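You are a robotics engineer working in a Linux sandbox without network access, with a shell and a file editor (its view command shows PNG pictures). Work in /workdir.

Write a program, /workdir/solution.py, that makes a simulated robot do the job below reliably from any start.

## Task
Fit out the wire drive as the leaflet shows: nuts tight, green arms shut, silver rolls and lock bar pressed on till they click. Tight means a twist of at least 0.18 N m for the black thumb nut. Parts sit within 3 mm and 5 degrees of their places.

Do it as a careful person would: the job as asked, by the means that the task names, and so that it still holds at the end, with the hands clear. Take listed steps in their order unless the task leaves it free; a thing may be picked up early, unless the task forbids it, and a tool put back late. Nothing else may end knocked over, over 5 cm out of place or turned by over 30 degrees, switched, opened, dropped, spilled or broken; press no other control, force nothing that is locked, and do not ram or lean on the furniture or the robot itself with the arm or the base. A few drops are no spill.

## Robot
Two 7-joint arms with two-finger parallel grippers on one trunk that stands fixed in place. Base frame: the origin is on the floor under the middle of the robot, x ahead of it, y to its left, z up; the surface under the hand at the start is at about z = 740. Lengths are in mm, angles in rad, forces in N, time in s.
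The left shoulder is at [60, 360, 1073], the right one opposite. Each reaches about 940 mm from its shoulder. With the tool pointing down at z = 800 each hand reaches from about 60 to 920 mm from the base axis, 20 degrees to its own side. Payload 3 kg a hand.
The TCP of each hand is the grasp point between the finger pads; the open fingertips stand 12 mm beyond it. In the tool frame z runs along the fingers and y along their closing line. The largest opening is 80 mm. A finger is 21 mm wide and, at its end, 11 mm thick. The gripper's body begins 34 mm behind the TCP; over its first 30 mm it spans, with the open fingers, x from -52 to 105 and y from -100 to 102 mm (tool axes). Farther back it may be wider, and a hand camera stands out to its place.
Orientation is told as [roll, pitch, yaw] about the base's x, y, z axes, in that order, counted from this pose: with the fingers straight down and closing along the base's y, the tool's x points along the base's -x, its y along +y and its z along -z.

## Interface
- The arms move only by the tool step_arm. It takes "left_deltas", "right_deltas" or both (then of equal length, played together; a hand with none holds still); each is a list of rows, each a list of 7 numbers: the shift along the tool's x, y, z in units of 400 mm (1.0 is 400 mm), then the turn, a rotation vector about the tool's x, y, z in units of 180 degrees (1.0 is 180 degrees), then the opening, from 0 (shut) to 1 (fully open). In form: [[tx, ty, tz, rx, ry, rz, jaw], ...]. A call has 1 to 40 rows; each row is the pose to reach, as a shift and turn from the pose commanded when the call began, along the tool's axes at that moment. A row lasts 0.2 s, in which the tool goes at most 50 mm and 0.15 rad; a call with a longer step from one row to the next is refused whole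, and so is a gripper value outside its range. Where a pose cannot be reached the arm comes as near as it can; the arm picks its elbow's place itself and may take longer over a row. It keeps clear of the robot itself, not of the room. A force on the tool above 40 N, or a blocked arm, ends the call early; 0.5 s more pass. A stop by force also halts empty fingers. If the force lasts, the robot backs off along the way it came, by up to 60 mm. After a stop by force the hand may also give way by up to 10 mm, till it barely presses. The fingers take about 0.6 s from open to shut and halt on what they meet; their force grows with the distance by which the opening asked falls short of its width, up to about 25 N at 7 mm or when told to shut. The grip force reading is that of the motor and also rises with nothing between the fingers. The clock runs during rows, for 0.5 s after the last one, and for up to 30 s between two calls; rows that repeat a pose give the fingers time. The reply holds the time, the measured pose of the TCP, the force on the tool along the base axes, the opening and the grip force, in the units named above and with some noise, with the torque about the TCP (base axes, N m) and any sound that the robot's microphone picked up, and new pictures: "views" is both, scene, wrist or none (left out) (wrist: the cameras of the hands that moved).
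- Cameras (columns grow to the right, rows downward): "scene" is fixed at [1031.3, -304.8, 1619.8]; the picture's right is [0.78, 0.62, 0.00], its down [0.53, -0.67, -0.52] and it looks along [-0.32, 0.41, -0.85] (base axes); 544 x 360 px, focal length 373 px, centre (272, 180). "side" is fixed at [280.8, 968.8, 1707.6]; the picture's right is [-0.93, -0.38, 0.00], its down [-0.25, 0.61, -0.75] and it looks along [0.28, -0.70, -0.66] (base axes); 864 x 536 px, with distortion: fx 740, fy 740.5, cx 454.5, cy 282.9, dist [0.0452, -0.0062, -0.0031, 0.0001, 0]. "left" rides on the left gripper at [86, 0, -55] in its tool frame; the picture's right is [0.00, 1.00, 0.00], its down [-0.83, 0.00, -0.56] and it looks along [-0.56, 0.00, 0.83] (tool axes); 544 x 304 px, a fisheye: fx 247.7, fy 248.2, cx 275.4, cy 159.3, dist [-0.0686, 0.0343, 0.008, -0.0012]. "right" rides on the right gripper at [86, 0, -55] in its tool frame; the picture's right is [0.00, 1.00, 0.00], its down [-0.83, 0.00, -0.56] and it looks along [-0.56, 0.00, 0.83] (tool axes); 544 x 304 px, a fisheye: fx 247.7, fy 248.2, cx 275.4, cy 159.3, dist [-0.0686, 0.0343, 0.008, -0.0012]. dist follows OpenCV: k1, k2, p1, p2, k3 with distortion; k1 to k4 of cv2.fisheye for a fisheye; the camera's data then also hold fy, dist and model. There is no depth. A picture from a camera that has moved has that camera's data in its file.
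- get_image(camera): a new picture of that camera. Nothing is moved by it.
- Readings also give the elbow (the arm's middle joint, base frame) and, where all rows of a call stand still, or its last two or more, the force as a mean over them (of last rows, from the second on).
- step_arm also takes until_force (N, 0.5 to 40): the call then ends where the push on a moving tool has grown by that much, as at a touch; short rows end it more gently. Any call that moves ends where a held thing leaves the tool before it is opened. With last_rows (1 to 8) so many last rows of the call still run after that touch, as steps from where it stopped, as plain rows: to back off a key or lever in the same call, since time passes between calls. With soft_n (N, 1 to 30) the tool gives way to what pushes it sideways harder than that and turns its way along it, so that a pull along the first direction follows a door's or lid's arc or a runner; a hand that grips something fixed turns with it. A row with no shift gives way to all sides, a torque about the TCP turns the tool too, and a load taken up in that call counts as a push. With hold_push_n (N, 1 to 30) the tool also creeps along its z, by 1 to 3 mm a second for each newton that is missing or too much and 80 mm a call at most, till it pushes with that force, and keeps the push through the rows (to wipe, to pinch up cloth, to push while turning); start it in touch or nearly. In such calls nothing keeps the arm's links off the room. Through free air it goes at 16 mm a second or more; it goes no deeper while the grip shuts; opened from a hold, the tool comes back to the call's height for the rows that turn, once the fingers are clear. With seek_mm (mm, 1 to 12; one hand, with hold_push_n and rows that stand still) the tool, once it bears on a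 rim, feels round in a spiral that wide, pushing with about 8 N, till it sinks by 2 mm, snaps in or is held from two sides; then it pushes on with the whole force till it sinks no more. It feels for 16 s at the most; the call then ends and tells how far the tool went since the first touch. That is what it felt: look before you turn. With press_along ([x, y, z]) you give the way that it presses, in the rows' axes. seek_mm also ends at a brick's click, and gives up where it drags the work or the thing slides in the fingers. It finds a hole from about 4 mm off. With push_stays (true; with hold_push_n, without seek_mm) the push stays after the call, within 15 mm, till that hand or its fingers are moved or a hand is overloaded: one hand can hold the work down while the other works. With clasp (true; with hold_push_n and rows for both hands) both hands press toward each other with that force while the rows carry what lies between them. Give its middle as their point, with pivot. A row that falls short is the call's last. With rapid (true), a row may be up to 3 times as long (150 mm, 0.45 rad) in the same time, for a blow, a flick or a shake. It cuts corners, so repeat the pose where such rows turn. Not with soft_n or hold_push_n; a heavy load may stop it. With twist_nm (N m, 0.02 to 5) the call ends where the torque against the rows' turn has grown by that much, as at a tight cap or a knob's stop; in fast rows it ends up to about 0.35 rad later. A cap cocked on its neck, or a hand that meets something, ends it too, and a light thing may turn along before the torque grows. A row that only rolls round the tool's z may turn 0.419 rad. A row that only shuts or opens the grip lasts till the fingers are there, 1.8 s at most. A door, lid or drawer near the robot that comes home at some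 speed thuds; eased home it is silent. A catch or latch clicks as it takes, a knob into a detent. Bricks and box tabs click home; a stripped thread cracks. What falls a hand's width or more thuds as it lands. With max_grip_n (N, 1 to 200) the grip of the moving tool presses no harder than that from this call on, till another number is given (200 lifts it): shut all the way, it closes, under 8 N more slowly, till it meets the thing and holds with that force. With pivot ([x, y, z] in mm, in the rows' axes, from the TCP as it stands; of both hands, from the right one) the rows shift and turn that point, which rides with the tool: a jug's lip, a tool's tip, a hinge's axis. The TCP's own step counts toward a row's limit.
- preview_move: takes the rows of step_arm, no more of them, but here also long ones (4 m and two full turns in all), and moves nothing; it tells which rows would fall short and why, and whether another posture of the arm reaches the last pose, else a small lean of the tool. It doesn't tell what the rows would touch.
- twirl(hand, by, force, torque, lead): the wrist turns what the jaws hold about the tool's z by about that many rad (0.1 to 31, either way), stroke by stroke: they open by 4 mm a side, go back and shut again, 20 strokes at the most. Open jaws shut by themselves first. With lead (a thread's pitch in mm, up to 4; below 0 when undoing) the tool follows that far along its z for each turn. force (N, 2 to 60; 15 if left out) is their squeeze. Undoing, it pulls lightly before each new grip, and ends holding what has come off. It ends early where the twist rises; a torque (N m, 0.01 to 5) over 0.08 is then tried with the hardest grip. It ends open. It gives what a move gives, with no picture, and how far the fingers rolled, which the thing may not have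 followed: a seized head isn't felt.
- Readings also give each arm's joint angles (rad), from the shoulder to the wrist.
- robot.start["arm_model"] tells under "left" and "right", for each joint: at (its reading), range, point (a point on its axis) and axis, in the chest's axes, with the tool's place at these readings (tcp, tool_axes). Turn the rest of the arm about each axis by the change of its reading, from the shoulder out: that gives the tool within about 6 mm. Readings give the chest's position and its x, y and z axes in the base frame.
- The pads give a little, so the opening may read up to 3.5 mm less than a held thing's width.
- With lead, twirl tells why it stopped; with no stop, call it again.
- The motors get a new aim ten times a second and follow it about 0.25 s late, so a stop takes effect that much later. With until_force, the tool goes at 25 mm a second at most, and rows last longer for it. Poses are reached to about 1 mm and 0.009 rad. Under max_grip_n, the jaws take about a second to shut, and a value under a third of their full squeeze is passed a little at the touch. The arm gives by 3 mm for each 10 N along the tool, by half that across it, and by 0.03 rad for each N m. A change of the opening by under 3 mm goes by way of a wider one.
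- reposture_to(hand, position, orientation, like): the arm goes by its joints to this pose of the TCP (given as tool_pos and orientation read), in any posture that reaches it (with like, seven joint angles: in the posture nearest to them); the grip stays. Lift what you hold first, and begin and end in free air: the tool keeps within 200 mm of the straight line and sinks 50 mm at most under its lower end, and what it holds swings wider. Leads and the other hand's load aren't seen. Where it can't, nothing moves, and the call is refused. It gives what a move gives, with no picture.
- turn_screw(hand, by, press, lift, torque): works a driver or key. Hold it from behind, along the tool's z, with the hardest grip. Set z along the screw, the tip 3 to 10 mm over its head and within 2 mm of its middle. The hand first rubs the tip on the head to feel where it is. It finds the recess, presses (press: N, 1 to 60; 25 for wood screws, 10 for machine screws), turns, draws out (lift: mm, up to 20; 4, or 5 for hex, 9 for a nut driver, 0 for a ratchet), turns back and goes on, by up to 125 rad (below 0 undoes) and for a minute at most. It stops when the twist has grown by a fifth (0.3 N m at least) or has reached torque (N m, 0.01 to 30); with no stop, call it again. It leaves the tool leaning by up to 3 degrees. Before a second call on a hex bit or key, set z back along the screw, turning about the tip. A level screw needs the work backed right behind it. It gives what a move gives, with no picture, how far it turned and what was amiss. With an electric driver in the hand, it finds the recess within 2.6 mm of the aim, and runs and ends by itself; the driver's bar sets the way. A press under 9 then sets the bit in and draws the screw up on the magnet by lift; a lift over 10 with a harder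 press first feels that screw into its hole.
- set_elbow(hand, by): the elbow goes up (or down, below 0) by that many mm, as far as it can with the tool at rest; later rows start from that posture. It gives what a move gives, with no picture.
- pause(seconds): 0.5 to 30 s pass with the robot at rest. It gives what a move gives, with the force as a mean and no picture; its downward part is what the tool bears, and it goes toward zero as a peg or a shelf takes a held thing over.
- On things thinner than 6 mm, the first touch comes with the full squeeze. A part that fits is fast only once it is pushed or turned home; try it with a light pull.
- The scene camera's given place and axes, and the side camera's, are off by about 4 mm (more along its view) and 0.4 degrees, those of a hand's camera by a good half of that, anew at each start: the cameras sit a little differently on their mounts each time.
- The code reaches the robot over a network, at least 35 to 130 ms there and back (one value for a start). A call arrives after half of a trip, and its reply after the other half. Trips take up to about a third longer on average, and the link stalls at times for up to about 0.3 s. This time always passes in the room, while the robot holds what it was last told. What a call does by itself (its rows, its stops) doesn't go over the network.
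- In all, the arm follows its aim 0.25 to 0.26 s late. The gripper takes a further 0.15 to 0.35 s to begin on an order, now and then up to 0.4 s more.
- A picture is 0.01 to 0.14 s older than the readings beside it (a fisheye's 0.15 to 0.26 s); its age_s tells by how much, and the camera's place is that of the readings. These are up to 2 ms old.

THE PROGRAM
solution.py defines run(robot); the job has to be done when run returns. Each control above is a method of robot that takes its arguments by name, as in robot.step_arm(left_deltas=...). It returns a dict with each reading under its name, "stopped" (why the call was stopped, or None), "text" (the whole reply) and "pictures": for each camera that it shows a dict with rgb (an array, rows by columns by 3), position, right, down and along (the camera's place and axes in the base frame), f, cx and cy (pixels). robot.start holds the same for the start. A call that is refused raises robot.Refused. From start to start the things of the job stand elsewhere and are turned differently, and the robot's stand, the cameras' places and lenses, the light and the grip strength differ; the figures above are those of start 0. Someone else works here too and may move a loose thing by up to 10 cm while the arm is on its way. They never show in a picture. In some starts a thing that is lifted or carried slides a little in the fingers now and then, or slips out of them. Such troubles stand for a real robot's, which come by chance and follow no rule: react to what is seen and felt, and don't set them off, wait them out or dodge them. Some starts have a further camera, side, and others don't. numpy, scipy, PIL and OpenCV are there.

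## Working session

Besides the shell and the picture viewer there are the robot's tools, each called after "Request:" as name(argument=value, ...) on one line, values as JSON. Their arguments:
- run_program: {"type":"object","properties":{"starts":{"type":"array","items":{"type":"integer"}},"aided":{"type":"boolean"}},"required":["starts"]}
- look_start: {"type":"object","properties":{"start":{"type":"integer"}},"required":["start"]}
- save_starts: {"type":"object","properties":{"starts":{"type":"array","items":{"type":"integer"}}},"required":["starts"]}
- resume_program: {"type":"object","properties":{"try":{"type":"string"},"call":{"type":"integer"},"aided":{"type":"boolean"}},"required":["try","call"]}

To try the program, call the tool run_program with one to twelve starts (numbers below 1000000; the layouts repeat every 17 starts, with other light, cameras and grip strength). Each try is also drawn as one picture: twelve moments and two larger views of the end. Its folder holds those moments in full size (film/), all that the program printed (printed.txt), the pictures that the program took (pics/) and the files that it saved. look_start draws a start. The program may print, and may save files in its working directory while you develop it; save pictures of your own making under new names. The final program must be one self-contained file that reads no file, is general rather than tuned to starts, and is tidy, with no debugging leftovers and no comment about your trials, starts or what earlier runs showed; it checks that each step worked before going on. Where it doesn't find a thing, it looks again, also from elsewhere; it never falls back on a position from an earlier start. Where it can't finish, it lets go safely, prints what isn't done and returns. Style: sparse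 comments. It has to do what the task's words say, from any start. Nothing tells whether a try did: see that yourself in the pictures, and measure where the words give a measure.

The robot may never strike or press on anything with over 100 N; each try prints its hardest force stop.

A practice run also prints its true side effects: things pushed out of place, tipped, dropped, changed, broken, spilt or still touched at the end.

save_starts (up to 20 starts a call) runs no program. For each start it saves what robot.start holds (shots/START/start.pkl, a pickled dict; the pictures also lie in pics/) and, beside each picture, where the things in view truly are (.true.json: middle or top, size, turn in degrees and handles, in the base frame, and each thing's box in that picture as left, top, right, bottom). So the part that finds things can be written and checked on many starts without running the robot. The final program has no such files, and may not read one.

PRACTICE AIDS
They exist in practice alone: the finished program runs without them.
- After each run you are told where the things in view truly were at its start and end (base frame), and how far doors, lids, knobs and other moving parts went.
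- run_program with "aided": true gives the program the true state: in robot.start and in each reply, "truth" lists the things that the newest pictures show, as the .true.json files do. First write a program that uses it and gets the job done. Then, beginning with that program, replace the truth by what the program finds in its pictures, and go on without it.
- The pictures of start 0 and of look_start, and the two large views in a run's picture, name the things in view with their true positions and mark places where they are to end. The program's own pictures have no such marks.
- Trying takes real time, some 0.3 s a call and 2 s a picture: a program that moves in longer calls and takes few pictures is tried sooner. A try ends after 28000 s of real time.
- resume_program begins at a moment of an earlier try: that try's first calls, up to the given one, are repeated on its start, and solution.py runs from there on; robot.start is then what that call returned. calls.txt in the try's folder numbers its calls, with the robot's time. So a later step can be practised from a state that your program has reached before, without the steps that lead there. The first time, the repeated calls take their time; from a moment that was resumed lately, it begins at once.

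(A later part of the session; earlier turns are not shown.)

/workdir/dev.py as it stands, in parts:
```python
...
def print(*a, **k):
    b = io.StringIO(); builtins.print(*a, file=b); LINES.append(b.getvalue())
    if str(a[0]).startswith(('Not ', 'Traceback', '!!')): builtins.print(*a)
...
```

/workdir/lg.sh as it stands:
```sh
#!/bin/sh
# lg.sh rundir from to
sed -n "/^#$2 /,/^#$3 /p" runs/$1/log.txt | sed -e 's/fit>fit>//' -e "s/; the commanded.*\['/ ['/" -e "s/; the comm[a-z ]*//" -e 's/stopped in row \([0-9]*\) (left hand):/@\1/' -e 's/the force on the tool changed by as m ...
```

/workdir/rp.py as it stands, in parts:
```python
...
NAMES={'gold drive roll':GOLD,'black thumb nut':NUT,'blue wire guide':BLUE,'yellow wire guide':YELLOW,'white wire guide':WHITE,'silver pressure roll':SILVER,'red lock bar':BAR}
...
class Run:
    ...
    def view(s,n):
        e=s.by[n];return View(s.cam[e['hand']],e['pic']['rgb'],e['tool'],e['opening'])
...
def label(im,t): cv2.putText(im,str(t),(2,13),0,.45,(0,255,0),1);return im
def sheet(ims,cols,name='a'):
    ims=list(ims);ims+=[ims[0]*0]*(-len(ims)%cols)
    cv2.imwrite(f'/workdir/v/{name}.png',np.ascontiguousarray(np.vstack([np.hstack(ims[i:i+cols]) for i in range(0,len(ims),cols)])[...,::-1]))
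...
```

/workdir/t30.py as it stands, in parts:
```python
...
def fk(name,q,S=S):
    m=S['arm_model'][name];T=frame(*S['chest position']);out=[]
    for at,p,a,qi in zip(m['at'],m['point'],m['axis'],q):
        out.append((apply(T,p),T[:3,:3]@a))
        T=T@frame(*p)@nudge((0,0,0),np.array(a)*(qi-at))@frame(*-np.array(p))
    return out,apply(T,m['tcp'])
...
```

Request:
run_program(starts=[237,234,245,240,243,238], aided=true)

```text
start 237: the program ran to its end; ended at 1569 s after 377 calls; force stops 0; side effects: none; picture: runs/037_start237/film.png
truly, at the start (base frame, mm): gold drive roll middle [622.0, 239.0, 746.0], turned -56.0 degrees; gold drive roll middle [695.0, 325.0, 746.0], turned -74.0 degrees; blue wire guide middle [750.0, 371.0, 757.0], turned -90.0 degrees; yellow wire guide middle [944.0, 286.0, 757.0], turned -59.0 degrees; white wire guide middle [781.0, 228.0, 757.0], turned -109.0 degrees; black thumb nut middle [735.0, 250.0, 752.0], turned -96.0 degrees; silver pressure roll middle [662.0, -154.0, 746.0], turned -97.0 degrees; black thumb nut middle [794.0, 351.0, 752.0], turned -118.0 degrees; silver pressure roll middle [598.0, -155.0, 746.0], turned -68.0 degrees; red lock bar middle [831.0, -168.0, 748.0], turned -71.0 degrees; right pressure arm middle [789.0, -12.0, 787.0], turned to 45.0 degrees (shut 0.0, open 45.0); left pressure arm middle [789.0, 112.0, 787.0], turned to 45.0 degrees (shut 0.0, open 45.0)
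truly, at the end (base frame, mm): gold drive roll middle [694.0, 14.0, 792.0], turned -97.0 degrees; gold drive roll middle [695.0, 86.0, 792.0], turned -114.0 degrees; blue wire guide middle [715.0, 128.0, 797.0], turned -90.0 degrees; yellow wire guide middle [715.0, 50.0, 797.0], turned -90.0 degrees; white wire guide middle [715.0, -28.0, 797.0], turned -90.0 degrees; black thumb nut middle [694.0, 86.0, 810.0], turned -169.0 degrees; silver pressure roll middle [736.0, 86.0, 792.0], turned -51.0 degrees; black thumb nut middle [695.0, 14.0, 810.0], turned 175.0 degrees; silver pressure roll middle [736.0, 14.0, 792.0], turned -69.0 degrees; red lock bar middle [779.0, 50.0, 812.0], turned -90.0 degrees
truly, parts that move: right pressure arm turns from 0 (shut) to 45 (open) degrees: 45 at the start, -0 to 45 on the way, 0.4 at the end; left pressure arm turns from 0 (shut) to 45 (open) degrees: 45 at the start, -0 to 45 on the way, 0.3 at the end
!! TWIST 0.24 grip 27.7 [-153.0] [-165.0] 
!! TWIST 0.31 grip 28.0 [-165.0] [-167.0] 
!! TWIST 0.19 grip 28.1 [-167.0] [-169.0] 
!! TWIST 0.27 grip 28.2 [-167.0] [180.0] 
!! TWIST 0.35 grip 28.3 [179.0] [177.0] 
!! TWIST 0.26 grip 27.8 [177.0] [175.0] 
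!! INJECT 228 right silver roll [669.5 -85.2 843.6  -2.2  -0.5  -0. ]
!! EX 239 silver 668 -88 747 t6 s0.70 e1 t6
!! EX 249 silver 668 -88 747 t6 s0.71 e1 t6
!! SET 257 r silver 641 -115 t0
!! EX 263 silver 641 -116 745 t0 s0.84 e1 t0
!! EVENT 295 fit>fit>insert>go>travel>move [ 635. -156.  867.] stopped in row 7 (left hand): the held thing left the tool; the comman [('red lock bar', [664.0, -161.0, 751.0], -102.0, 90)]
!! EX 306 lock 664 -161 750 t90 s0.96 e1 t90
!! EX 316 lock 664 -161 750 t90 s0.93 e1 t90
!! SET 327 r lock 660 301 t90
!! EX 335 lock 660 301 778 t90 s0.80 e1 t90
!! SET 347 l lock 649 344 t0
!! EX 353 lock 650 344 747 t180 s0.82 e0 t0
cpu 311 wall 1336 pics 124

start 234: the program ran to its end; ended at 3337 s after 669 calls; force stops 1, the hardest at 40 N; side effects: none; picture: runs/037_start234/film.png
truly, at the start (base frame, mm): gold drive roll middle [634.0, 219.0, 746.0], turned -76.0 degrees; gold drive roll middle [583.0, 350.0, 746.0], turned -95.0 degrees; blue wire guide middle [775.0, 308.0, 757.0], turned -124.0 degrees; yellow wire guide middle [939.0, 241.0, 757.0], turned -98.0 degrees; white wire guide middle [806.0, 202.0, 757.0], turned -76.0 degrees; black thumb nut middle [753.0, 255.0, 752.0], turned -75.0 degrees; silver pressure roll middle [639.0, -141.0, 746.0], turned -104.0 degrees; black thumb nut middle [812.0, 377.0, 752.0], turned -80.0 degrees; silver pressure roll middle [601.0, -245.0, 746.0], turned -115.0 degrees; red lock bar middle [782.0, -169.0, 748.0], turned -123.0 degrees; right pressure arm middle [789.0, -12.0, 787.0], turned to 45.0 degrees (shut 0.0, open 45.0); left pressure arm middle [789.0, 112.0, 787.0], turned to 45.0 degrees (shut 0.0, open 45.0)
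truly, at the end (base frame, mm): gold drive roll middle [695.0, 86.0, 792.0], turned -116.0 degrees; gold drive roll middle [694.0, 14.0, 792.0], turned -135.0 degrees; blue wire guide middle [715.0, 128.0, 797.0], turned -90.0 degrees; yellow wire guide middle [715.0, 56.0, 800.0], turned -91.0 degrees; white wire guide middle [715.0, -28.0, 797.0], turned 90.0 degrees; black thumb nut middle [694.0, 86.0, 810.0], turned -140.0 degrees; silver pressure roll middle [737.0, 85.0, 792.0], turned -43.0 degrees; black thumb nut middle [694.0, 14.0, 810.0], turned -144.0 degrees; silver pressure roll middle [736.0, 14.0, 792.0], turned -66.0 degrees; red lock bar middle [742.0, 46.0, 801.0], turned -140.0 degrees
truly, parts that move: right pressure arm turns from 0 (shut) to 45 (open) degrees: 45 at the start, -0 to 45 on the way, 0.1 at the end; left pressure arm turns from 0 (shut) to 45 (open) degrees: 45 at the start, -0 to 45 on the way, 1.5 at the end
!! TWIST 0.4 grip 40.1 [-124.0] [-140.0] 
!! TWIST 0.45 grip 39.9 [-130.0] [-144.0] 
!! INJECT 93 white guide [732.9  17.7 837.3   0.   -0.5   0.5]
!! EX 103 white 748 72 785 t90 s0.67 e1 t90
!! EX 109 white 747 72 785 t90 s0.74 e1 t90
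!! SET 117 l white 700 315 t90
!! EX 123 white 700 315 745 t90 s0.79 e0 t90
!! LEANT 133 fit>fit>fetch>set_down>set_down>move ['the left forearm leant on something, up to 20 N'] [0.564, 1.309, -0.539, 0.979, -0.154, 1.623, -0.801]
!! LEANT 134 h>set_down>set_down>release>set_jaw>stay ['the left forearm leant on something, up to 6 N'] [0.567, 1.304, -0.539, 0.993, -0.154, 1.616, -0.798]
!! LEANT 135 etch>set_down>set_down>release>rise>move ['the left forearm leant on something, up to 6 N'] [0.592, 1.213, -0.552, 1.068, -0.176, 1.628, -0.819]
!! SET 135 l white 694 324 t0
!! EX 141 white 693 324 756 t0 s0.65 e1 t0
!! INJECT 242 lock bar [747.9   8.4 859.4  -2.4   1.1  -0.2]
!! EX 254 lock 759 53 805 t28 s0.79 e1 t30
!! EX 268 lock 759 53 805 t29 s0.78 e0 t30
!! SET 277 l lock 761 53 t0
!! EX 308 lock 752 48 806 t3 s0.52 e0 t3
!! EX 336 lock 752 49 806 t2 s0.61 e0 t3
!! EX 349 lock 752 48 806 t179 s0.61 e0 t3
!! EX 360 lock 752 49 806 t2 s0.63 e0 t3
!! EX 370 lock 752 48 806 t2 s0.62 e1 t3
!! EX 385 lock 753 46 807 t64 s0.47 e1 t4
!! EX 427 lock 749 45 806 t3 s0.59 e1 t4
!! EX 440 lock 739 45 801 t24 s0.58 e1 t24
!! EX 452 lock 740 44 801 t22 s0.59 e0 t22
!! EX 463 lock 743 44 802 t22 s0.57 e1 t22
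!! EX 506 lock 741 46 801 t154 s0.59 e1 t26
!! EX 542 lock 741 46 800 t24 s0.47 e1 t26
!! EX 600 lock 741 46 801 t154 s0.57 e1 t26
Not done: lock bar; no lock bar was found within reach
cpu 1902 wall 3713 pics 365

start 245: the program ran to its end; ended at 1538 s after 346 calls; force stops 0; side effects: none; picture: runs/037_start245/film.png
truly, at the start (base frame, mm): gold drive roll middle [678.0, 222.0, 746.0], turned -71.0 degrees; gold drive roll middle [589.0, 282.0, 746.0], turned -71.0 degrees; blue wire guide middle [719.0, 400.0, 757.0], turned -76.0 degrees; yellow wire guide middle [822.0, 298.0, 757.0], turned -117.0 degrees; white wire guide middle [747.0, 248.0, 757.0], turned -83.0 degrees; black thumb nut middle [799.0, 230.0, 752.0], turned -90.0 degrees; silver pressure roll middle [597.0, -152.0, 746.0], turned -60.0 degrees; black thumb nut middle [792.0, 364.0, 752.0], turned -122.0 degrees; silver pressure roll middle [687.0, -237.0, 746.0], turned -85.0 degrees; red lock bar middle [907.0, -193.0, 748.0], turned -118.0 degrees; left pressure arm middle [789.0, 112.0, 787.0], turned to 45.0 degrees (shut 0.0, open 45.0); right pressure arm middle [789.0, -12.0, 787.0], turned to 45.0 degrees (shut 0.0, open 45.0)
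truly, at the end (base frame, mm): gold drive roll middle [695.0, 86.0, 792.0], turned -101.0 degrees; gold drive roll middle [695.0, 14.0, 792.0], turned -111.0 degrees; blue wire guide middle [715.0, 128.0, 797.0], turned -90.0 degrees; yellow wire guide middle [715.0, 50.0, 797.0], turned -90.0 degrees; white wire guide middle [715.0, -28.0, 797.0], turned -90.0 degrees; black thumb nut middle [695.0, 86.0, 810.0], turned -151.0 degrees; silver pressure roll middle [735.0, 86.0, 792.0], turned -10.0 degrees; black thumb nut middle [694.0, 14.0, 810.0], turned 171.0 degrees; silver pressure roll middle [736.0, 14.0, 792.0], turned -35.0 degrees; red lock bar middle [779.0, 50.0, 812.0], turned 90.0 degrees
truly, parts that move: left pressure arm turns from 0 (shut) to 45 (open) degrees: 45 at the start, -0 to 45 on the way, -0 at the end; right pressure arm turns from 0 (shut) to 45 (open) degrees: 45 at the start, -0 to 45 on the way, 0.6 at the end
!! TWIST 0.45 grip 41.7 [-139.0] [-151.0] 
!! TWIST 0.45 grip 42.0 [-168.0] [171.0] 
!! INJECT 106 yellow guide [819.3 291.8 800.   -1.3  -0.5  -0. ]
!! EX 116 yellow 822 276 757 t0 s0.74 e0 t0
!! EX 122 yellow 823 275 757 t0 s0.76 e0 t0
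!! INJECT 205 lock bar [686.4 -70.  835.2  -3.2   0.9  -0.2]
!! EX 217 lock 728 -148 751 t90 s0.82 e1 t90
!! EX 226 lock 728 -148 751 t90 s0.81 e0 t90
!! SET 237 r lock 608 -11 t90
!! EX 245 lock 608 -12 779 t90 s0.88 e1 t90
!! SET 259 r lock 620 -155 t0
!! EX 266 lock 620 -155 748 t0 s0.90 e0 t180
!! SLID 272 red lock bar off(tool) [-0.3 -0.   0.8] tilt 179
!! SLID 279 red lock bar off(tool) [-0.5  0.1  0.2] tilt 180
!! SLID 284 red lock bar off(tool) [ 0.4 -0.2  0. ] tilt 180
!! SET 288 l lock 700 315 t180
!! EX 295 lock 700 315 748 t0 s0.89 e1 t180
!! SET 305 l lock 681 338 t90
!! EX 311 lock 680 339 779 t90 s0.89 e0 t90
!! SET 323 l lock 670 376 t0
!! EX 329 lock 670 377 748 t0 s0.90 e1 t0
cpu 440 wall 1429 pics 126

start 240: the program ran to its end; ended at 1627 s after 365 calls; force stops 0; side effects: none; picture: runs/037_start240/film.png
truly, at the start (base frame, mm): gold drive roll middle [628.0, 269.0, 746.0], turned -79.0 degrees; gold drive roll middle [600.0, 343.0, 746.0], turned -99.0 degrees; blue wire guide middle [839.0, 357.0, 757.0], turned -126.0 degrees; yellow wire guide middle [911.0, 292.0, 757.0], turned -117.0 degrees; white wire guide middle [824.0, 265.0, 757.0], turned -106.0 degrees; black thumb nut middle [743.0, 222.0, 752.0], turned -107.0 degrees; silver pressure roll middle [616.0, -114.0, 746.0], turned -81.0 degrees; black thumb nut middle [760.0, 322.0, 752.0], turned -61.0 degrees; silver pressure roll middle [599.0, -247.0, 746.0], turned -126.0 degrees; red lock bar middle [681.0, -217.0, 748.0], turned -100.0 degrees; left pressure arm middle [789.0, 112.0, 787.0], turned to 45.0 degrees (shut 0.0, open 45.0)
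truly, at the end (base frame, mm): gold drive roll middle [695.0, 86.0, 792.0], turned -119.0 degrees; gold drive roll middle [695.0, 14.0, 792.0], turned -139.0 degrees; blue wire guide middle [715.0, 128.0, 797.0], turned -90.0 degrees; yellow wire guide middle [715.0, 50.0, 797.0], turned -90.0 degrees; white wire guide middle [715.0, -28.0, 797.0], turned -90.0 degrees; black thumb nut middle [695.0, 86.0, 810.0], turned -171.0 degrees; silver pressure roll middle [735.0, 86.0, 792.0], turned -1.0 degrees; black thumb nut middle [695.0, 14.0, 810.0], turned -81.0 degrees; silver pressure roll middle [736.0, 14.0, 792.0], turned -76.0 degrees; red lock bar middle [779.0, 50.0, 812.0], turned -90.0 degrees
truly, parts that move: left pressure arm turns from 0 (shut) to 45 (open) degrees: 45 at the start, -0 to 45 on the way, -0 at the end; right pressure arm turns from 0 (shut) to 45 (open) degrees: 45 at the start, -0 to 45 on the way, 0.3 at the end
!! TWIST 0.45 grip 41.9 [-156.0] [-171.0] 
!! INJECT 62 right thumb nut [744.6 248.4 800.   -2.    0.9   0.4]
!! EX 78 thumb 740 246 754 t89 s0.77 e1 t90
!! EX 84 thumb 740 247 754 t89 s0.82 e1 t90
!! SET 92 l thumb 700 315 t90
!! EX 98 thumb 696 313 753 t90 s0.83 e1 t90
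!! SET 111 l thumb 701 293 t0
!! EX 117 thumb 701 294 751 t0 s0.87 e1 t0
!! EVENT 122 fit>fit>insert>insert>go>travel>move [695.  54. 854.] stopped in row 13 (left hand): the held thing left the tool; the comma [('black thumb nut', [695.0, 86.0, 810.0], -171.0, 0), ('black thumb nut', [699.0, 203.0, 752.0], -29.0, 0)]
!! EX 131 thumb 699 203 751 t0 s0.76 e1 t0
!! EX 137 thumb 699 202 751 t0 s0.77 e0 t0
!! TWIST 0.45 grip 41.9 [-72.0] [-81.0] 
!! INJECT 172 white guide [758.4  89.7 829.9  -2.   -0.5   0.1]
!! EX 182 white 743 76 785 t90 s0.70 e1 t90
!! EX 188 white 743 76 785 t90 s0.71 e1 t90
!! SET 196 l white 700 315 t90
!! EX 202 white 700 314 745 t90 s0.80 e1 t90
!! SET 214 l white 701 327 t0
!! EX 220 white 701 327 756 t0 s0.68 e1 t0
!! EVENT 244 fit>fit>insert>insert>go>travel>move [736.  97. 844.] stopped in row 11 (left hand): the held thing left the tool; the comma [('yellow wire guide', [798.0, 241.0, 757.0], -110.0, 0)]
!! EX 253 yellow 798 240 756 t0 s0.76 e1 t0
!! EX 259 yellow 798 240 756 t0 s0.78 e1 t0
!! EVENT 265 fit>fit>insert>insert>go>travel>move [724.  74. 842.] stopped in row 11 (left hand): the held thing left the tool; the comma [('yellow wire guide', [784.0, 210.0, 757.0], -107.0, 0)]
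!! EX 274 yellow 783 209 756 t0 s0.79 e0 t0
!! EX 280 yellow 784 209 756 t0 s0.76 e1 t0
cpu 388 wall 1396 pics 163

start 243: the program ran to its end; ended at 1405 s after 344 calls; force stops 0; side effects: none; picture: runs/037_start243/film.png
truly, at the start (base frame, mm): gold drive roll middle [685.0, 271.0, 746.0], turned -79.0 degrees; gold drive roll middle [643.0, 338.0, 746.0], turned -64.0 degrees; blue wire guide middle [800.0, 310.0, 757.0], turned -121.0 degrees; yellow wire guide middle [837.0, 324.0, 757.0], turned -86.0 degrees; white wire guide middle [848.0, 261.0, 757.0], turned -114.0 degrees; black thumb nut middle [782.0, 223.0, 752.0], turned -80.0 degrees; silver pressure roll middle [722.0, -154.0, 746.0], turned -73.0 degrees; black thumb nut middle [864.0, 200.0, 752.0], turned -92.0 degrees; silver pressure roll middle [622.0, -231.0, 746.0], turned -77.0 degrees; red lock bar middle [834.0, -212.0, 748.0], turned -77.0 degrees; left pressure arm middle [789.0, 112.0, 787.0], turned to 45.0 degrees (shut 0.0, open 45.0)
truly, at the end (base frame, mm): gold drive roll middle [695.0, 86.0, 792.0], turned -119.0 degrees; gold drive roll middle [695.0, 14.0, 792.0], turned -103.0 degrees; blue wire guide middle [715.0, 128.0, 797.0], turned 90.0 degrees; yellow wire guide middle [715.0, 50.0, 797.0], turned -90.0 degrees; white wire guide middle [715.0, -28.0, 797.0], turned -90.0 degrees; black thumb nut middle [694.0, 86.0, 810.0], turned -142.0 degrees; silver pressure roll middle [736.0, 86.0, 792.0], turned -12.0 degrees; black thumb nut middle [694.0, 14.0, 810.0], turned 108.0 degrees; silver pressure roll middle [736.0, 14.0, 792.0], turned -27.0 degrees; red lock bar middle [779.0, 50.0, 812.0], turned -90.0 degrees
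truly, parts that move: left pressure arm turns from 0 (shut) to 45 (open) degrees: 45 at the start, -0 to 45 on the way, 0.4 at the end; right pressure arm turns from 0 (shut) to 45 (open) degrees: 45 at the start, -0 to 45 on the way, 0.7 at the end
!! TWIST 0.37 grip 22.0 [-133.0] [-142.0] 
!! TWIST 0.3 grip 22.5 [128.0] [113.0] 
!! TWIST 0.27 grip 21.9 [113.0] [110.0] 
!! TWIST 0.4 grip 22.3 [110.0] [108.0] 
!! INJECT 121 blue guide [754.5 212.8 834.5  -2.2   1.1  -0. ]
!! EX 131 blue 712 206 745 t90 s0.88 e1 t90
!! EX 137 blue 712 206 745 t90 s0.90 e1 t90
!! SET 145 l blue 682 310 t90
!! EX 152 blue 682 310 745 t90 s0.79 e1 t90
!! SET 164 l blue 661 325 t0
!! EX 170 blue 661 325 756 t0 s0.77 e1 t0
!! INJECT 197 white guide [803.1 210.6 803.5  -2.4   0.6  -0.1]
!! EX 207 white 785 232 745 t90 s0.86 e1 t90
!! EX 213 white 785 232 745 t90 s0.81 e1 t90
!! SET 225 l white 776 245 t0
!! EX 231 white 777 244 756 t0 s0.70 e1 t0
cpu 221 wall 1121 pics 117

start 238: the program ran to its end; ended at 1249 s after 277 calls; force stops 0; side effects: none; picture: runs/037_start238/film.png
truly, at the start (base frame, mm): gold drive roll middle [670.0, 233.0, 746.0], turned -106.0 degrees; gold drive roll middle [651.0, 325.0, 746.0], turned -126.0 degrees; blue wire guide middle [817.0, 384.0, 757.0], turned -59.0 degrees; yellow wire guide middle [809.0, 328.0, 757.0], turned -64.0 degrees; white wire guide middle [745.0, 261.0, 757.0], turned -56.0 degrees; black thumb nut middle [633.0, 138.0, 752.0], turned -82.0 degrees; silver pressure roll middle [604.0, -101.0, 746.0], turned -110.0 degrees; black thumb nut middle [898.0, 238.0, 752.0], turned -95.0 degrees; silver pressure roll middle [640.0, -203.0, 746.0], turned -99.0 degrees; red lock bar middle [821.0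, -116.0, 748.0], turned -112.0 degrees; right pressure arm middle [789.0, -12.0, 787.0], turned to 45.0 degrees (shut 0.0, open 45.0)
truly, at the end (base frame, mm): gold drive roll middle [695.0, 86.0, 792.0], turned -146.0 degrees; gold drive roll middle [695.0, 14.0, 792.0], turned -166.0 degrees; blue wire guide middle [715.0, 128.0, 797.0], turned -90.0 degrees; yellow wire guide middle [715.0, 50.0, 797.0], turned -90.0 degrees; white wire guide middle [715.0, -28.0, 797.0], turned -90.0 degrees; black thumb nut middle [695.0, 86.0, 810.0], turned 128.0 degrees; silver pressure roll middle [736.0, 86.0, 792.0], turned -99.0 degrees; black thumb nut middle [694.0, 14.0, 810.0], turned 149.0 degrees; silver pressure roll middle [735.0, 14.0, 792.0], turned -38.0 degrees; red lock bar middle [779.0, 50.0, 812.0], turned -90.0 degrees
truly, parts that move: right pressure arm turns from 0 (shut) to 45 (open) degrees: 45 at the start, -0 to 45 on the way, -0 at the end; left pressure arm turns from 0 (shut) to 45 (open) degrees: 45 at the start, -0 to 45 on the way, 0.1 at the end
!! INJECT 48 left thumb nut [613.7 125.7 800.   -2.1  -0.5   0.3]
!! EX 64 thumb 614 111 751 t0 s0.86 e1 t0
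!! EX 70 thumb 614 111 751 t0 s0.87 e0 t0
!! TWIST 0.45 grip 41.5 [136.0] [128.0] 
!! TWIST 0.45 grip 40.9 [160.0] [149.0] 
!! INJECT 134 white guide [744.1 256.6 800.    0.1  -0.5  -0.1]
!! EX 144 white 758 232 745 t90 s0.80 e1 t90
!! EX 150 white 758 232 745 t90 s0.80 e1 t90
!! SET 159 l white 671 314 t90
!! EX 166 white 670 314 745 t90 s0.87 e0 t90
!! SET 178 l white 660 305 t0
!! EX 184 white 660 305 756 t0 s0.62 e1 t0
cpu 243 wall 1023 pics 113
```

```bash
cd /workdir && ./lg.sh 037_start234 124 135 200;  ./lg.sh 037_start234 268 280 260; python3 -c "
from t30 import *
J,tcp=fk('left',[0.564, 1.309, -0.539, 0.979, -0.154, 1.623, -0.801]);print(tcp,J[3][0],J[5],J[5][0]-130*J[5][1])
"; grep -n "limit" runs/037_start234/log.txt | cut -c1-250
```

```text
#124 759 l fetch>pick>go>travel>rise>move  p[700.9, 314.8, 825.2] o[0.0, 0.0, 1.199] j38.7 F[0.0, 0.3, 0.3] E1272  
#125 760 l fetch>pick>go>travel {by: 250} p[701.4, 315.4, 824.9] o[0.0, 0.0, 1.197] j38.7 F[0.0, -0.3, -0.2] E1280  [left hand out of reach, approached as far as the arm can: row 1]
#126 765 l fetch>pick>go  p[694.6, 321.4, 778.9] o[-0.002, -0.601, -0.651] j38.7 F[0.6, 1.3, -0.5] E1219  
#127 766 l fetch>pick>move {until_force: 6} p[694.1, 320.9, 758.4] o[-0.003, -0.602, -0.651] j38.7 F[1.0, 0.9, 0.2] E1208  
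#128 768 l fetch>pick>set_jaw>stay {views: wrist} p[694.0, 320.9, 758.3] o[-0.003, -0.602, -0.651] j22.9 F[0.7, -0.1, -0.7] E1208  
#129 769 l fetch>pick>rise>move {until_force: 10} p[694.3, 320.9, 773.6] o[-0.004, -0.6, -0.651] j22.9 F[0.5, -1.0, -0.9] E1220  
#130 771 l fetch>set_down>set_down>go>travel>rise>move  p[694.0, 321.5, 783.3] o[-0.004, -0.602, -0.651] j22.9 F[-0.7, -0.4, -0.1] E1224  
#131 773 l fetch>set_down>set_down>go>travel {by: 250} p[694.3, 321.7, 783.7] o[0.0, -0.599, -0.649] j22.9 F[0.7, -0.2, 0.7] E1260  [left hand out of reach, approached as far as the arm can: row 1]
#132 777 l fetch>set_down>set_down>go  p[699.8, 314.9, 778.6] o[0.002, 0.975, -1.054] j22.9 F[0.2, 0.2, -0.4] E1095  
#133 780 l fetch>set_down>set_down>move {until_force: 3} p[700.8, 313.6, 766.0] o[0.002, 0.972, -1.054] j22.9 F[-0.3, 0.3, 0.1] E1087 @10 touch [the left forearm leant on something, up to 20 N]
!! LEANT 133 fetch>set_down>set_down>move [the left forearm leant on something, up to 20 N] [0.564, 1.309, -0.539, 0.979, -0.154, 1.623, -0.801]
#134 781 l fetch>set_down>set_down>release>set_jaw>stay  p[699.5, 314.1, 765.2] o[0.002, 0.972, -1.054] j32.9 F[0.3, -0.6, 0.2] E1089  [the left forearm leant on something, up to 6 N]
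!! LEANT 134 h>set_down>set_down>release>set_jaw>stay [the left forearm leant on something, up to 6 N] [0.567, 1.304, -0.539, 0.993, -0.154, 1.616, -0.798]
#135 784 l fetch>set_down>set_down>release>rise>move {views: wrist} p[699.3, 313.8, 805.4] o[0.002, 0.972, -1.054] j32.9 F[-0.1, -0.3, 0.5] E1118  [the left forearm leant on something, up to 6 N]
#268 1197 l fetch>confirm>examine>look_from>go {views: wrist} p[758.9, 52.8, 882.2] o[0.004, 0.003, 1.203] j80.2 F[0.1, -0.2, -0.4] E1197  
!! EX 268 lock 759 53 805 t29 s0.78 e0 t30
#269 1223 l fetch>pick>go  p[767.0, 80.1, 845.6] o[0.004, 0.002, -1.616] j59.9 F[0.0, -0.3, -0.3] E1191  
#270 1225 l fetch>pick>go  p[766.9, 83.3, 837.3] o[-0.003, 0.0, -1.852] j59.9 F[0.2, 0.3, -0.6] E1187  
#271 1226 l fetch>pick>move {until_force: 6} p[767.6, 83.5, 813.4] o[-0.003, 0.0, -1.852] j59.9 F[0.1, 0.5, -0.2] E1169  
#272 1232 l fetch>pick>set_jaw>stay {views: wrist} p[770.1, 82.2, 814.1] o[0.007, -0.002, -1.848] j36.9 F[7.8, -2.6, -0.5] E1171  
#273 1233 l fetch>pick>rise>move {until_force: 10} p[770.1, 82.3, 814.1] o[0.004, 0.0, -1.848] j36.9 F[4.7, -1.4, -1.7] E1170 @3 touch
#274 1235 l fetch>set_down>set_down>go  p[768.8, 82.3, 818.8] o[-0.016, 0.002, -1.845] j32.4 F[6.8, -2.0, -2.2] E1169 @3 the force on the tool passed its limit at 40 N (the readings are from after the  
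#275 1236 l fetch>set_down>set_down>move {until_force: 3} p[768.9, 83.1, 817.9] o[-0.017, 0.0, -1.822] j32.9 F[4.7, -2.5, -1.5] E1169 @2 touch
#276 1238 l fetch>set_down>set_down>release>set_jaw>stay  p[769.0, 83.1, 818.1] o[-0.03, -0.002, -1.822] j42.7 F[-0.3, 0.0, -0.1] E1166  
#277 1241 l fetch>set_down>set_down>release>rise>move {views: wrist} p[767.5, 83.0, 858.6] o[-0.012, 0.0, -1.813] j42.7 F[0.0, 0.6, 0.1] E1190  
!! SET 277 l lock 761 53 t0
#278 1275 l fetch>search>look_from>go {views: wrist} p[626.7, 299.3, 938.3] o[-0.002, -0.009, 0.007] j42.7 F[0.1, -0.1, 0.0] E1359  
#279 1276 l fetch>search>look_from>go {views: wrist} p[630.2, 300.3, 939.5] o[0.004, 0.002, -0.004] j42.7 F[0.3, -0.2, 0.2] E1359  
   SAW 
#280 1279 l fetch>search>look_from>go {views: wrist} p[770.8, 300.1, 938.7] o[0.004, 0.002, -0.002] j42.7 F[-0.1, 0.1, 0.1] E1274  
[701.01 312.68 766.27] [ 355.96  222.85 1086.4 ] (array([712.66, 162.69, 933.53]), array([0.41, 0.69, 0.59])) [659.75  72.46 856.34]
372:#274 1235 l fit>fit>fetch>set_down>set_down>go>travel>move  p[768.8, 82.3, 818.8] o[-0.016, 0.002, -1.845] j32.4 F[6.8, -2.0, -2.2] E1169 stopped in row 3 (left hand): the force on the tool passed its limit at 40 N (the readings are from after th
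```

```bash
cd /workdir && python3 -c "
from rp import *
R=Run(234)
ns=[n for n in R.by if 262<=n<=283]
print(ns)
ims=[label(cv2.resize(R.view(n).image.astype(np.uint8),None,fx=1,fy=1),n) for n in ns[:9]]
sheet(ims,3)
"
```

```text
[262, 263, 264, 265, 266, 268, 272, 277, 278, 279, 280, 282, 283]
```

View /workdir/v/a.png

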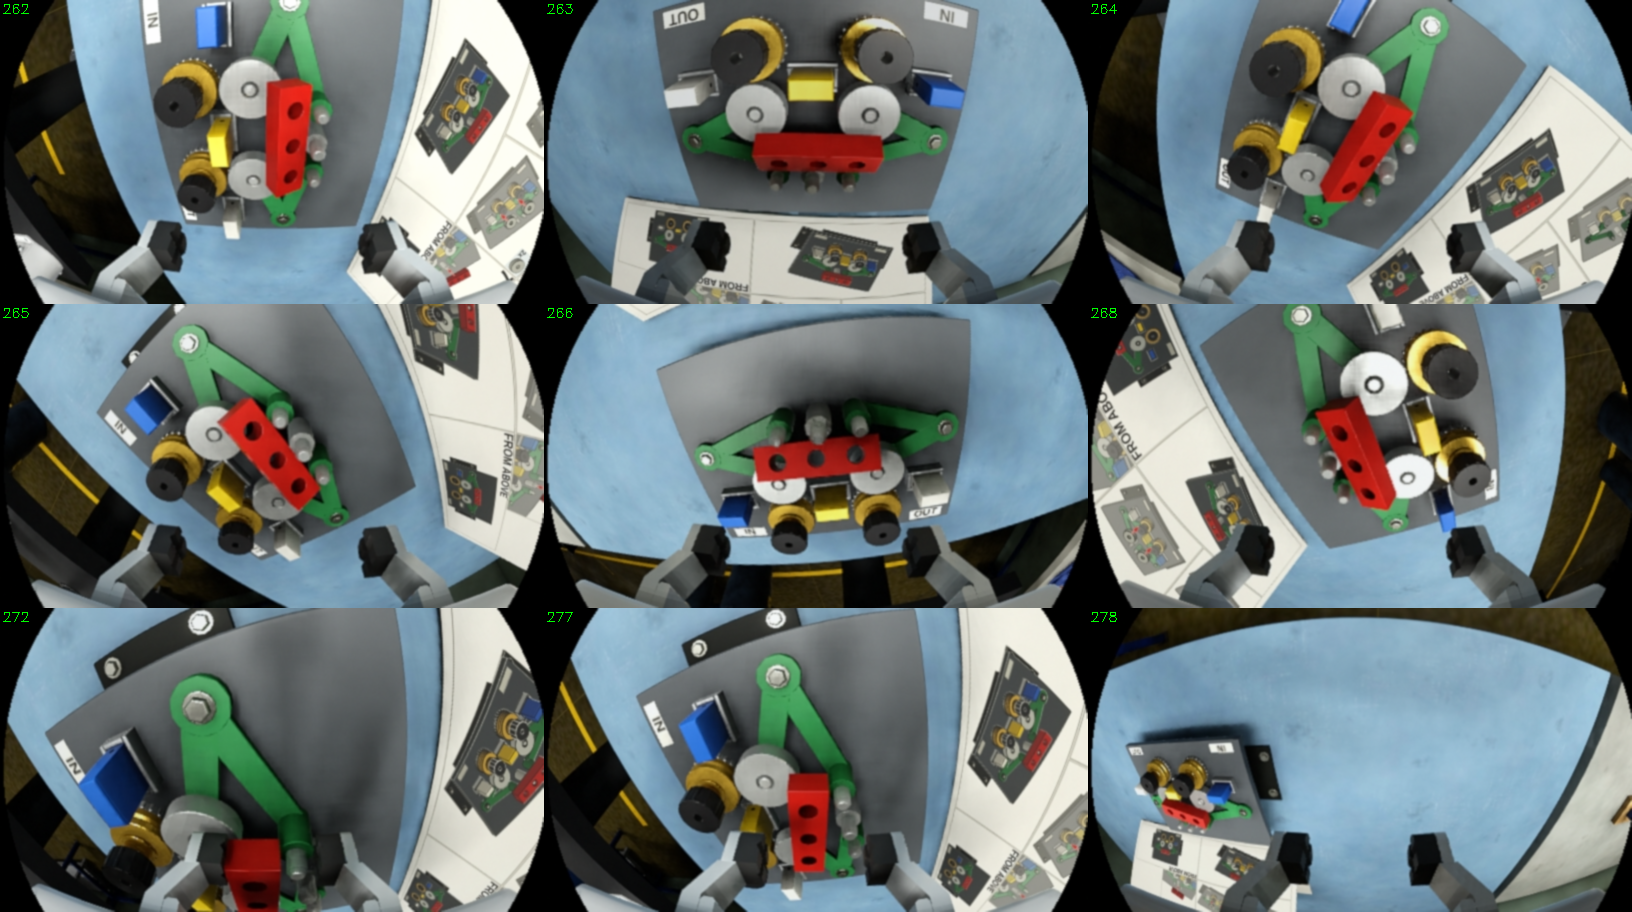

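```bash
cd /workdir && ./lg.sh 037_start234 280 669 190 | grep "pick\|EX\|EVENT\|SET" | grep -v "rise>move  p\|pick>go \|{by" | head -70
```

```text
!! EX 308 lock 752 48 806 t3 s0.52 e0 t3
!! EX 336 lock 752 49 806 t2 s0.61 e0 t3
#337 1556 l fetch>pick>go>park  p[428.9, 520.1, 999.7] o[-0.002, -0.005, -0.002] j79.7 F[1.0, 0.7, 0.3] E1400  
#339 1562 r fetch>pick>move {until_force: 6} p[741.8, 7.6, 818.0] o[0.002, 0.002, 1.306] j36.9 F[0.2, -0.2, -0.1] E1156 stopped in row 6 (right hand): touch
#340 1564 r fetch>pick>set_jaw>stay  p[741.9, 7.6, 818.0] o[0.002, 0.002, 1.306] j36.9 F[-0.5, -1.0, 0.9] E1156  
!! EX 349 lock 752 48 806 t179 s0.61 e0 t3
#352 1662 l fetch>pick>move {until_force: 6} p[742.5, 8.2, 817.9] o[-0.004, 0.0, -1.829] j36.1 F[-0.1, 0.0, 0.3] E1154 @6 touch
#353 1664 l fetch>pick>set_jaw>stay  p[742.5, 8.3, 818.0] o[-0.002, 0.0, -1.829] j36.1 F[1.0, 0.2, 0.7] E1153  
!! EX 360 lock 752 49 806 t2 s0.63 e0 t3
#362 1752 l fetch>pick>move {until_force: 6} p[742.2, 7.9, 817.9] o[0.002, 0.002, 1.309] j36.2 F[1.3, -0.6, 1.3] E1166 @6 touch
#363 1753 l fetch>pick>set_jaw>stay  p[742.1, 7.8, 817.9] o[0.002, 0.002, 1.309] j36.2 F[0.1, 0.1, 0.3] E1166  
!! EX 370 lock 752 48 806 t2 s0.62 e1 t3
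#371 1842 l fetch>pick>go>park  p[430.9, 520.3, 998.7] o[-0.002, 0.0, 0.002] j79.7 F[-0.4, 0.2, -0.7] E1397  
#373 1848 r fetch>pick>move {until_force: 6} p[767.0, 76.7, 822.0] o[-0.005, -0.298, 1.049] j54.9 F[0.9, 0.3, 0.1] E1129  
#374 1854 r fetch>pick>set_jaw>stay {views: wrist} p[766.7, 75.3, 822.1] o[0.014, -0.299, 1.044] j31.5 F[0.5, -2.3, 0.8] E1126  
#375 1855 r fetch>pick>rise>move {until_force: 10} p[767.8, 74.7, 828.6] o[0.004, -0.304, 1.045] j0.0 F[1.0, -0.5, 4.5] E1132 stopped in row 3 (right hand): touch
!! EX 385 lock 753 46 807 t64 s0.47 e1 t4
!! EX 427 lock 749 45 806 t3 s0.59 e1 t4
#428 2105 l fetch>pick>go>park  p[429.7, 519.2, 1000.7] o[-0.002, 0.0, -0.002] j79.9 F[0.3, 0.1, 0.0] E1394  
#430 2111 r fetch>pick>move {until_force: 6} p[748.7, 45.7, 817.6] o[-0.003, 0.004, 0.387] j75.2 F[-0.5, -0.4, -0.2] E1095  
#431 2113 r fetch>pick>set_jaw>stay {views: wrist} p[751.4, 45.1, 824.9] o[-0.005, -0.005, 0.388] j0.4 F[4.6, 1.0, 9.7] E1096  
#432 2116 r fetch>pick>set_jaw>stay  p[751.3, 45.3, 824.3] o[-0.005, -0.004, 0.388] j75.1 F[-0.6, 0.2, -0.2] E1097  
!! EX 440 lock 739 45 801 t24 s0.58 e1 t24
#441 2198 l fetch>pick>go>park  p[430.5, 522.5, 1000.2] o[-0.005, 0.003, 0.002] j79.9 F[0.2, -0.6, 1.9] E1392  
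#443 2204 r fetch>pick>move {until_force: 6} p[717.5, 25.9, 827.7] o[0.002, 0.003, 0.701] j40.2 F[0.3, -1.4, 0.6] E1178 stopped in row 5 (right hand): touch
#444 2205 r fetch>pick>set_jaw>stay  p[716.0, 26.2, 827.7] o[0.0, 0.003, 0.701] j40.2 F[-1.0, 0.0, -0.1] E1178  
!! EX 452 lock 740 44 801 t22 s0.59 e0 t22
#454 2281 l fetch>pick>move {until_force: 6} p[715.8, 28.5, 827.5] o[0.0, 0.002, 0.557] j49.4 F[0.3, 0.4, 0.0] E1205  
#455 2283 l fetch>pick>set_jaw>stay {views: wrist} p[716.5, 28.2, 829.4] o[-0.005, -0.002, 0.557] j0.2 F[-0.2, -0.8, 4.3] E1206  
#456 2284 l fetch>pick>set_jaw>stay  p[715.2, 28.5, 827.5] o[0.0, 0.002, 0.557] j49.2 F[0.4, -0.3, 0.1] E1209  
!! EX 463 lock 743 44 802 t22 s0.57 e1 t22
#466 2359 l fetch>pick>move {until_force: 6} p[717.8, 28.3, 828.8] o[-0.005, -0.002, -2.573] j49.5 F[-0.3, -0.2, 1.3] E1207  
#467 2361 l fetch>pick>set_jaw>stay {views: wrist} p[719.1, 26.2, 831.3] o[0.007, -0.002, -2.581] j0.0 F[1.4, -3.0, 5.8] E1206  
#468 2363 l fetch>pick>set_jaw>stay  p[719.4, 25.8, 832.6] o[0.007, -0.002, -2.58] j49.2 F[0.5, -0.5, 2.7] E1206  
   EX 476 lock 742 45 790 t90 s0.24 e10 t26
!! EX 506 lock 741 46 801 t154 s0.59 e1 t26
   EX 512 lock 741 46 787 t0 s0.26 e13 t26
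!! EX 542 lock 741 46 800 t24 s0.47 e1 t26
   EX 570 lock 742 45 790 t90 s0.25 e10 t26
!! EX 600 lock 741 46 801 t154 s0.57 e1 t26
   EX 606 lock 740 46 787 t0 s0.27 e13 t26
   EX 636 lock 739 48 787 t0 s0.30 e14 t26
   EX 660 lock 741 46 787 t0 s0.26 e13 t26
```

```bash
cd /workdir && cat src/c_stray.py
```

```text
# ---------------------------------------------------------------- parts that have fallen

LYING = [frame(), frame(roll=PI), frame(pitch=PI / 2), frame(roll=PI / 2)]
HOLE_HEIGHT = -5


def laid_down(kind, pose, level):
    """The nearest pose in which the part lies flat at this level."""
    up = pose[2, :3]
    axis = np.argmax(np.abs(up))
    face = np.eye(3)[axis] * np.sign(up[axis])
    if kind.round:
        face = np.array([0, 0, np.sign(up[2])]) if abs(up[2]) > 0.7 else up * [1, 1, 0]
    flat = turned(pose, 0, turn_between(pose[:3, :3] @ face, (0, 0, 1)))
    flat[2, 3] += level - apply(flat, kind.corners)[:, 2].min()
    return flat


class Evidence:
    """What a view tells of a part in an unknown pose: pixels count for it or against it."""

    def __init__(self, scene, view, kind):
        self.view, self.kind = view, kind
        masks, light = view.colours(), view.image.mean(2)
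        drive = grow(view.cover(scene.drive_bodies()), 2) > 0
        plate = (view.cover([(DRIVE[:1], scene.drive)]) > 0) & view.clear
        known = grow(view.cover([part.body for part in scene.parts()] + scene.leaflet), 2) > 0
        scene.note_free(view, masks['bench'] & ~drive)
        beyond = ~drive & ~map_value(scene.extent(), view.on_level(view.camera.pixels, scene.bench))
        bench = light[masks['bench']]
        masks['dark'] |= light < 0.3 * np.median(bench if bench.size else light)
        grey = np.median(light[plate]) if plate.any() else 0
        masks['dark'] &= ~drive | plate & (light < 0.5 * grey)
        masks['pale'] &= ~drive | plate & (light > 1.3 * grey)
        fittings = (grow(view.cover([(DRIVE[3:], scene.drive)]), 1) > 0) & (kind.colour == 'pale')
        against = np.where(plate, -0.6, np.where(drive, -0.2, -1.0))
        if kind is SILVER:
            # From some sides bare metal is as grey as the plate.
            against[drive & (light > 0.7 * grey) & ~masks['green'] & ~masks['bench']] = 0
        favour, counted = (1 - 0.7 * fittings) * ~beyond, view.clear & ~known
        self.weights = {colour: np.float32(np.where(masks[colour], favour, against) * counted)
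                        for colour in kind.coats}
        self.votes = np.max(list(self.weights.values()), 0)
        self.plate, self.beside = plate, masks['bench'] | drive | known | beyond

    def spots(self, scene):
        """Places of blobs that could be the part."""
        labels, count = ndimage.label(ndimage.binary_opening(self.votes > 0.5, iterations=2))
        for blob in (labels == k + 1 for k in range(count)):
            level = scene.drive[2, 3] if self.plate[blob].mean() > 0.5 else scene.bench
            spot = self.view.on_level(np.argwhere(blob).mean(0)[::-1], level + 10)
            distance = length(spot - self.view.eye)
            area = blob.sum() * (distance / self.view.camera.focal[0]) ** 2
            rim = (grow(blob, 6) > grow(blob, 2)) & self.view.clear
            if distance < 420 and 150 < area < 3 * np.prod(sorted(self.kind.size)[1:]):
                if self.beside[rim].mean() > 0.5:
                    yield spot

    def support(self, pose):
        """The sum of the weights under the part's silhouette, and its area, both in mm2."""
        eye = apply(inverse(pose), self.view.eye)
        layers = sorted(zip(self.kind.shapes, self.kind.coats),
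                        key=lambda layer: abs((layer[0].low + layer[0].high) / 2 - eye[2]))
        origin = np.round(self.view.project(pose[:3, 3])) - 80
        taken, total = np.zeros((161, 161), np.uint8), 0.0
        for shape, colour in layers:
            before = taken.copy()
            self.view.paint(taken, apply(pose, shape.corners), origin)
            rows, cols = np.nonzero(taken > before)
            total += ndimage.map_coordinates(self.weights[colour], [rows + origin[1], cols + origin[0]], order=0).sum()
        return np.array([total, taken.sum()]) * (length(eye) / self.view.camera.focal[0]) ** 2


def climb(merit, pose, steps):
    best = merit(pose)
    for shift, turn in steps:
        moves = [move for move in np.diag(np.repeat([shift, turn], 3)) if move.any()]
        for _ in range(8):
            start = best
            for move, sign in itertools.product(moves, (1, -1)):
                trial = turned(pose, sign * move[:3], sign * move[3:])
                if (value := merit(trial)) > best:
                    best, pose = value, trial
            if best == start:
                break
    return best, pose


def hole_shows(view, pose):
    """How plainly the view shows the wire hole of a guide in this pose."""
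    side = np.sign(pose[:3, 0] @ (view.eye - pose[:3, 3]))
    hole = apply(pose, (12 * side, 0, HOLE_HEIGHT))
    facing = side * pose[:3, 0] @ (view.eye - hole) / length(view.eye - hole)
    return (facing > 0.2) * view.sample(view.dots, hole[None])[0]


def fit_stray(scene, views, kind, spot):
    """The best pose for a part that lies anyhow near the spot."""
    clues = [Evidence(scene, view, kind) for view in views]
    grid = lattice(range(-45, 46, 3), range(-45, 46, 3), range(6, 76, 3)) + [*spot[:2], scene.bench]
    votes = sum(clue.view.sample(cv2.blur(clue.votes, (15, 15)), grid) for clue in clues)
    middle = grid[np.argmax(ndimage.uniform_filter(votes.reshape(31, 31, -1), 3))]

    def merit(pose):
        return sum(clue.support(pose)[0] for clue in clues)

    def refined(guess, slack=(3, 3, 3, 0.2, 0.2, 0.2), reaches=(5, 3, 2), bonus=0.0):
        pose, share = align_part(views, kind, guess, slack, scene.bodies(), reaches)
        total, area = sum(clue.support(pose) for clue in clues)
        depths = scene.intrusion(apply(pose, kind.filling))
        overlap = max(depths.max() - 3, 0) / 20 + 3 * max(np.mean(depths > 0) - 0.3, 0)
        return Part(kind, pose, (total / max(area, 1) + share) / 2 + bonus - overlap, tumbled=True)

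    if kind.round:
        starts = LYING[:1 + (kind is NUT)] + [frame(yaw=k * PI / 4) @ LYING[2] for k in range(8 if kind is NUT else 4)]
    else:
        starts = [frame(yaw=k * PI / 4) @ lying for k in range(4) for lying in (LYING[0], *LYING[2:])]
    rough = [climb(merit, frame(*middle) @ start, [(5, 0), (3, 0.3)]) for start in starts]
    fits = []
    for _, pose in sorted(rough, key=lambda found: -found[0])[:4]:
        _, pose = climb(merit, pose, [(2, 0.15), (1, 0.07)])
        fits.append(refined(pose))
        for level in (scene.bench, scene.drive[2, 3]):
            flat = laid_down(kind, pose, level)
            if abs(flat[2, 3] - pose[2, 3]) < 7:
                fits.append(refined(flat, (3, 3, 0, 0, 0, 0.2), bonus=0.06))
    best = max(fits, key=lambda part: part.score)
    best = max(best, refined(best.pose, reaches=(8, 6, 4, 3, 2)), key=lambda part: part.score)
    if kind in GUIDES:
        best.pose = max(best.pose, best.pose @ frame(roll=PI),
                        key=lambda pose: sum(hole_shows(view, pose) for view in views))
    return best


def find_slide(view, load, others):
    """How far a held part has slid along the fingers; None if it isn't seen to be held squarely."""
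    def slid(by):
        return view.tool @ frame(z=by) @ load.pose

    if load.kind in GUIDES:
        slides = np.arange(-12, 10.1, 0.5)
        marks = np.array([hole_shows(view, slid(by)) for by in slides])
        slide = np.median(slides[marks > 0.8 * marks.max()]) if marks.max() > 0.3 else None
        return slide if slide is not None and slide > -6 else None
    fits = [align_part([view], load.kind, slid(by), (0.7, 0.7, 3, 0, 0.04, 0), others, axes=view.tool[:3, :3])
            for by in (0, 3, -3, 6, 9)]
    slides = np.array([(pose - slid(0))[:3, 3] @ view.tool[:3, 2] for pose, _ in fits])
    shares = np.array([share for _, share in fits]) - 0.005 * np.abs(slides)
    return slides[shares.argmax()] if shares.max() > 0.45 else None
```

```bash
cd /workdir && ./lg.sh 037_start234 337 341 190; python3 -c "
from rp import *
R=Run(234)
for n in (268,277,336,349):
    print(n,[(t['name'][:6],t['centre'],t['yaw'],t['tilt']) for t in R.by[n]['truth'] if t['name'] in NAMES and ('lock' in t['name'] or 'silver' in t['name'] or 'yell' in t['name'])])
ns=[n for n in R.by if 331<=n<=353]
print(ns)
ims=[label(R.view(n).image.astype(np.uint8),n) for n in (332,334,341)]
sheet(ims,3)
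"
```

```text
#337 1556 l fetch>pick>go>park  p[428.9, 520.1, 999.7] o[-0.002, -0.005, -0.002] j79.7 F[1.0, 0.7, 0.3] E1400  
#338 1560 r fetch>pick>go  p[742.2, 8.1, 833.6] o[0.002, 0.002, 1.306] j36.9 F[-0.2, 0.5, -0.4] E1162  
#339 1562 r fetch>pick>move {until_force: 6} p[741.8, 7.6, 818.0] o[0.002, 0.002, 1.306] j36.9 F[0.2, -0.2, -0.1] E1156 stopped in row 6 (right hand): touch
#340 1564 r fetch>pick>set_jaw>stay  p[741.9, 7.6, 818.0] o[0.002, 0.002, 1.306] j36.9 F[-0.5, -1.0, 0.9] E1156  
#341 1566 r fetch>pick>rise>move  p[741.6, 8.1, 863.5] o[0.002, 0.002, 1.306] j36.9 F[-0.4, 0.1, -0.3] E1179  
268 [('yellow', [715.0, 50.0, 797.0], -90.0, 0), ('silver', [736.0, 86.0, 792.0], -44.0, 0), ('silver', [735.0, 14.0, 792.0], -66.0, 0), ('red lo', [759.0, 54.0, 805.0], -91.0, 30)]
277 [('yellow', [715.0, 50.0, 797.0], -90.0, 0), ('silver', [736.0, 86.0, 792.0], -44.0, 0), ('silver', [736.0, 14.0, 792.0], -66.0, 0), ('red lo', [753.0, 49.0, 806.0], -105.0, 3)]
336 [('yellow', [715.0, 50.0, 797.0], -90.0, 0), ('silver', [736.0, 86.0, 792.0], -44.0, 0), ('silver', [736.0, 14.0, 792.0], -66.0, 0), ('red lo', [753.0, 49.0, 806.0], -105.0, 3)]
349 [('yellow', [715.0, 50.0, 797.0], -90.0, 0), ('silver', [736.0, 86.0, 792.0], -44.0, 0), ('silver', [736.0, 14.0, 792.0], -66.0, 0), ('red lo', [753.0, 49.0, 806.0], -105.0, 3)]
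[331, 332, 333, 334, 336, 343, 344, 345, 346, 347, 349]Traceback (most recent call last):
  File "<string>", line 8, in <module>
    ims=[label(R.view(n).image.astype(np.uint8),n) for n in (332,334,341)]
               ~~~~~~^^^
  File "/workdir/rp.py", line 22, in view
    e=s.by[n];return View(s.cam[e['hand']],e['pic']['rgb'],e['tool'],e['opening'])
      ~~~~^^^
KeyError: 341
```

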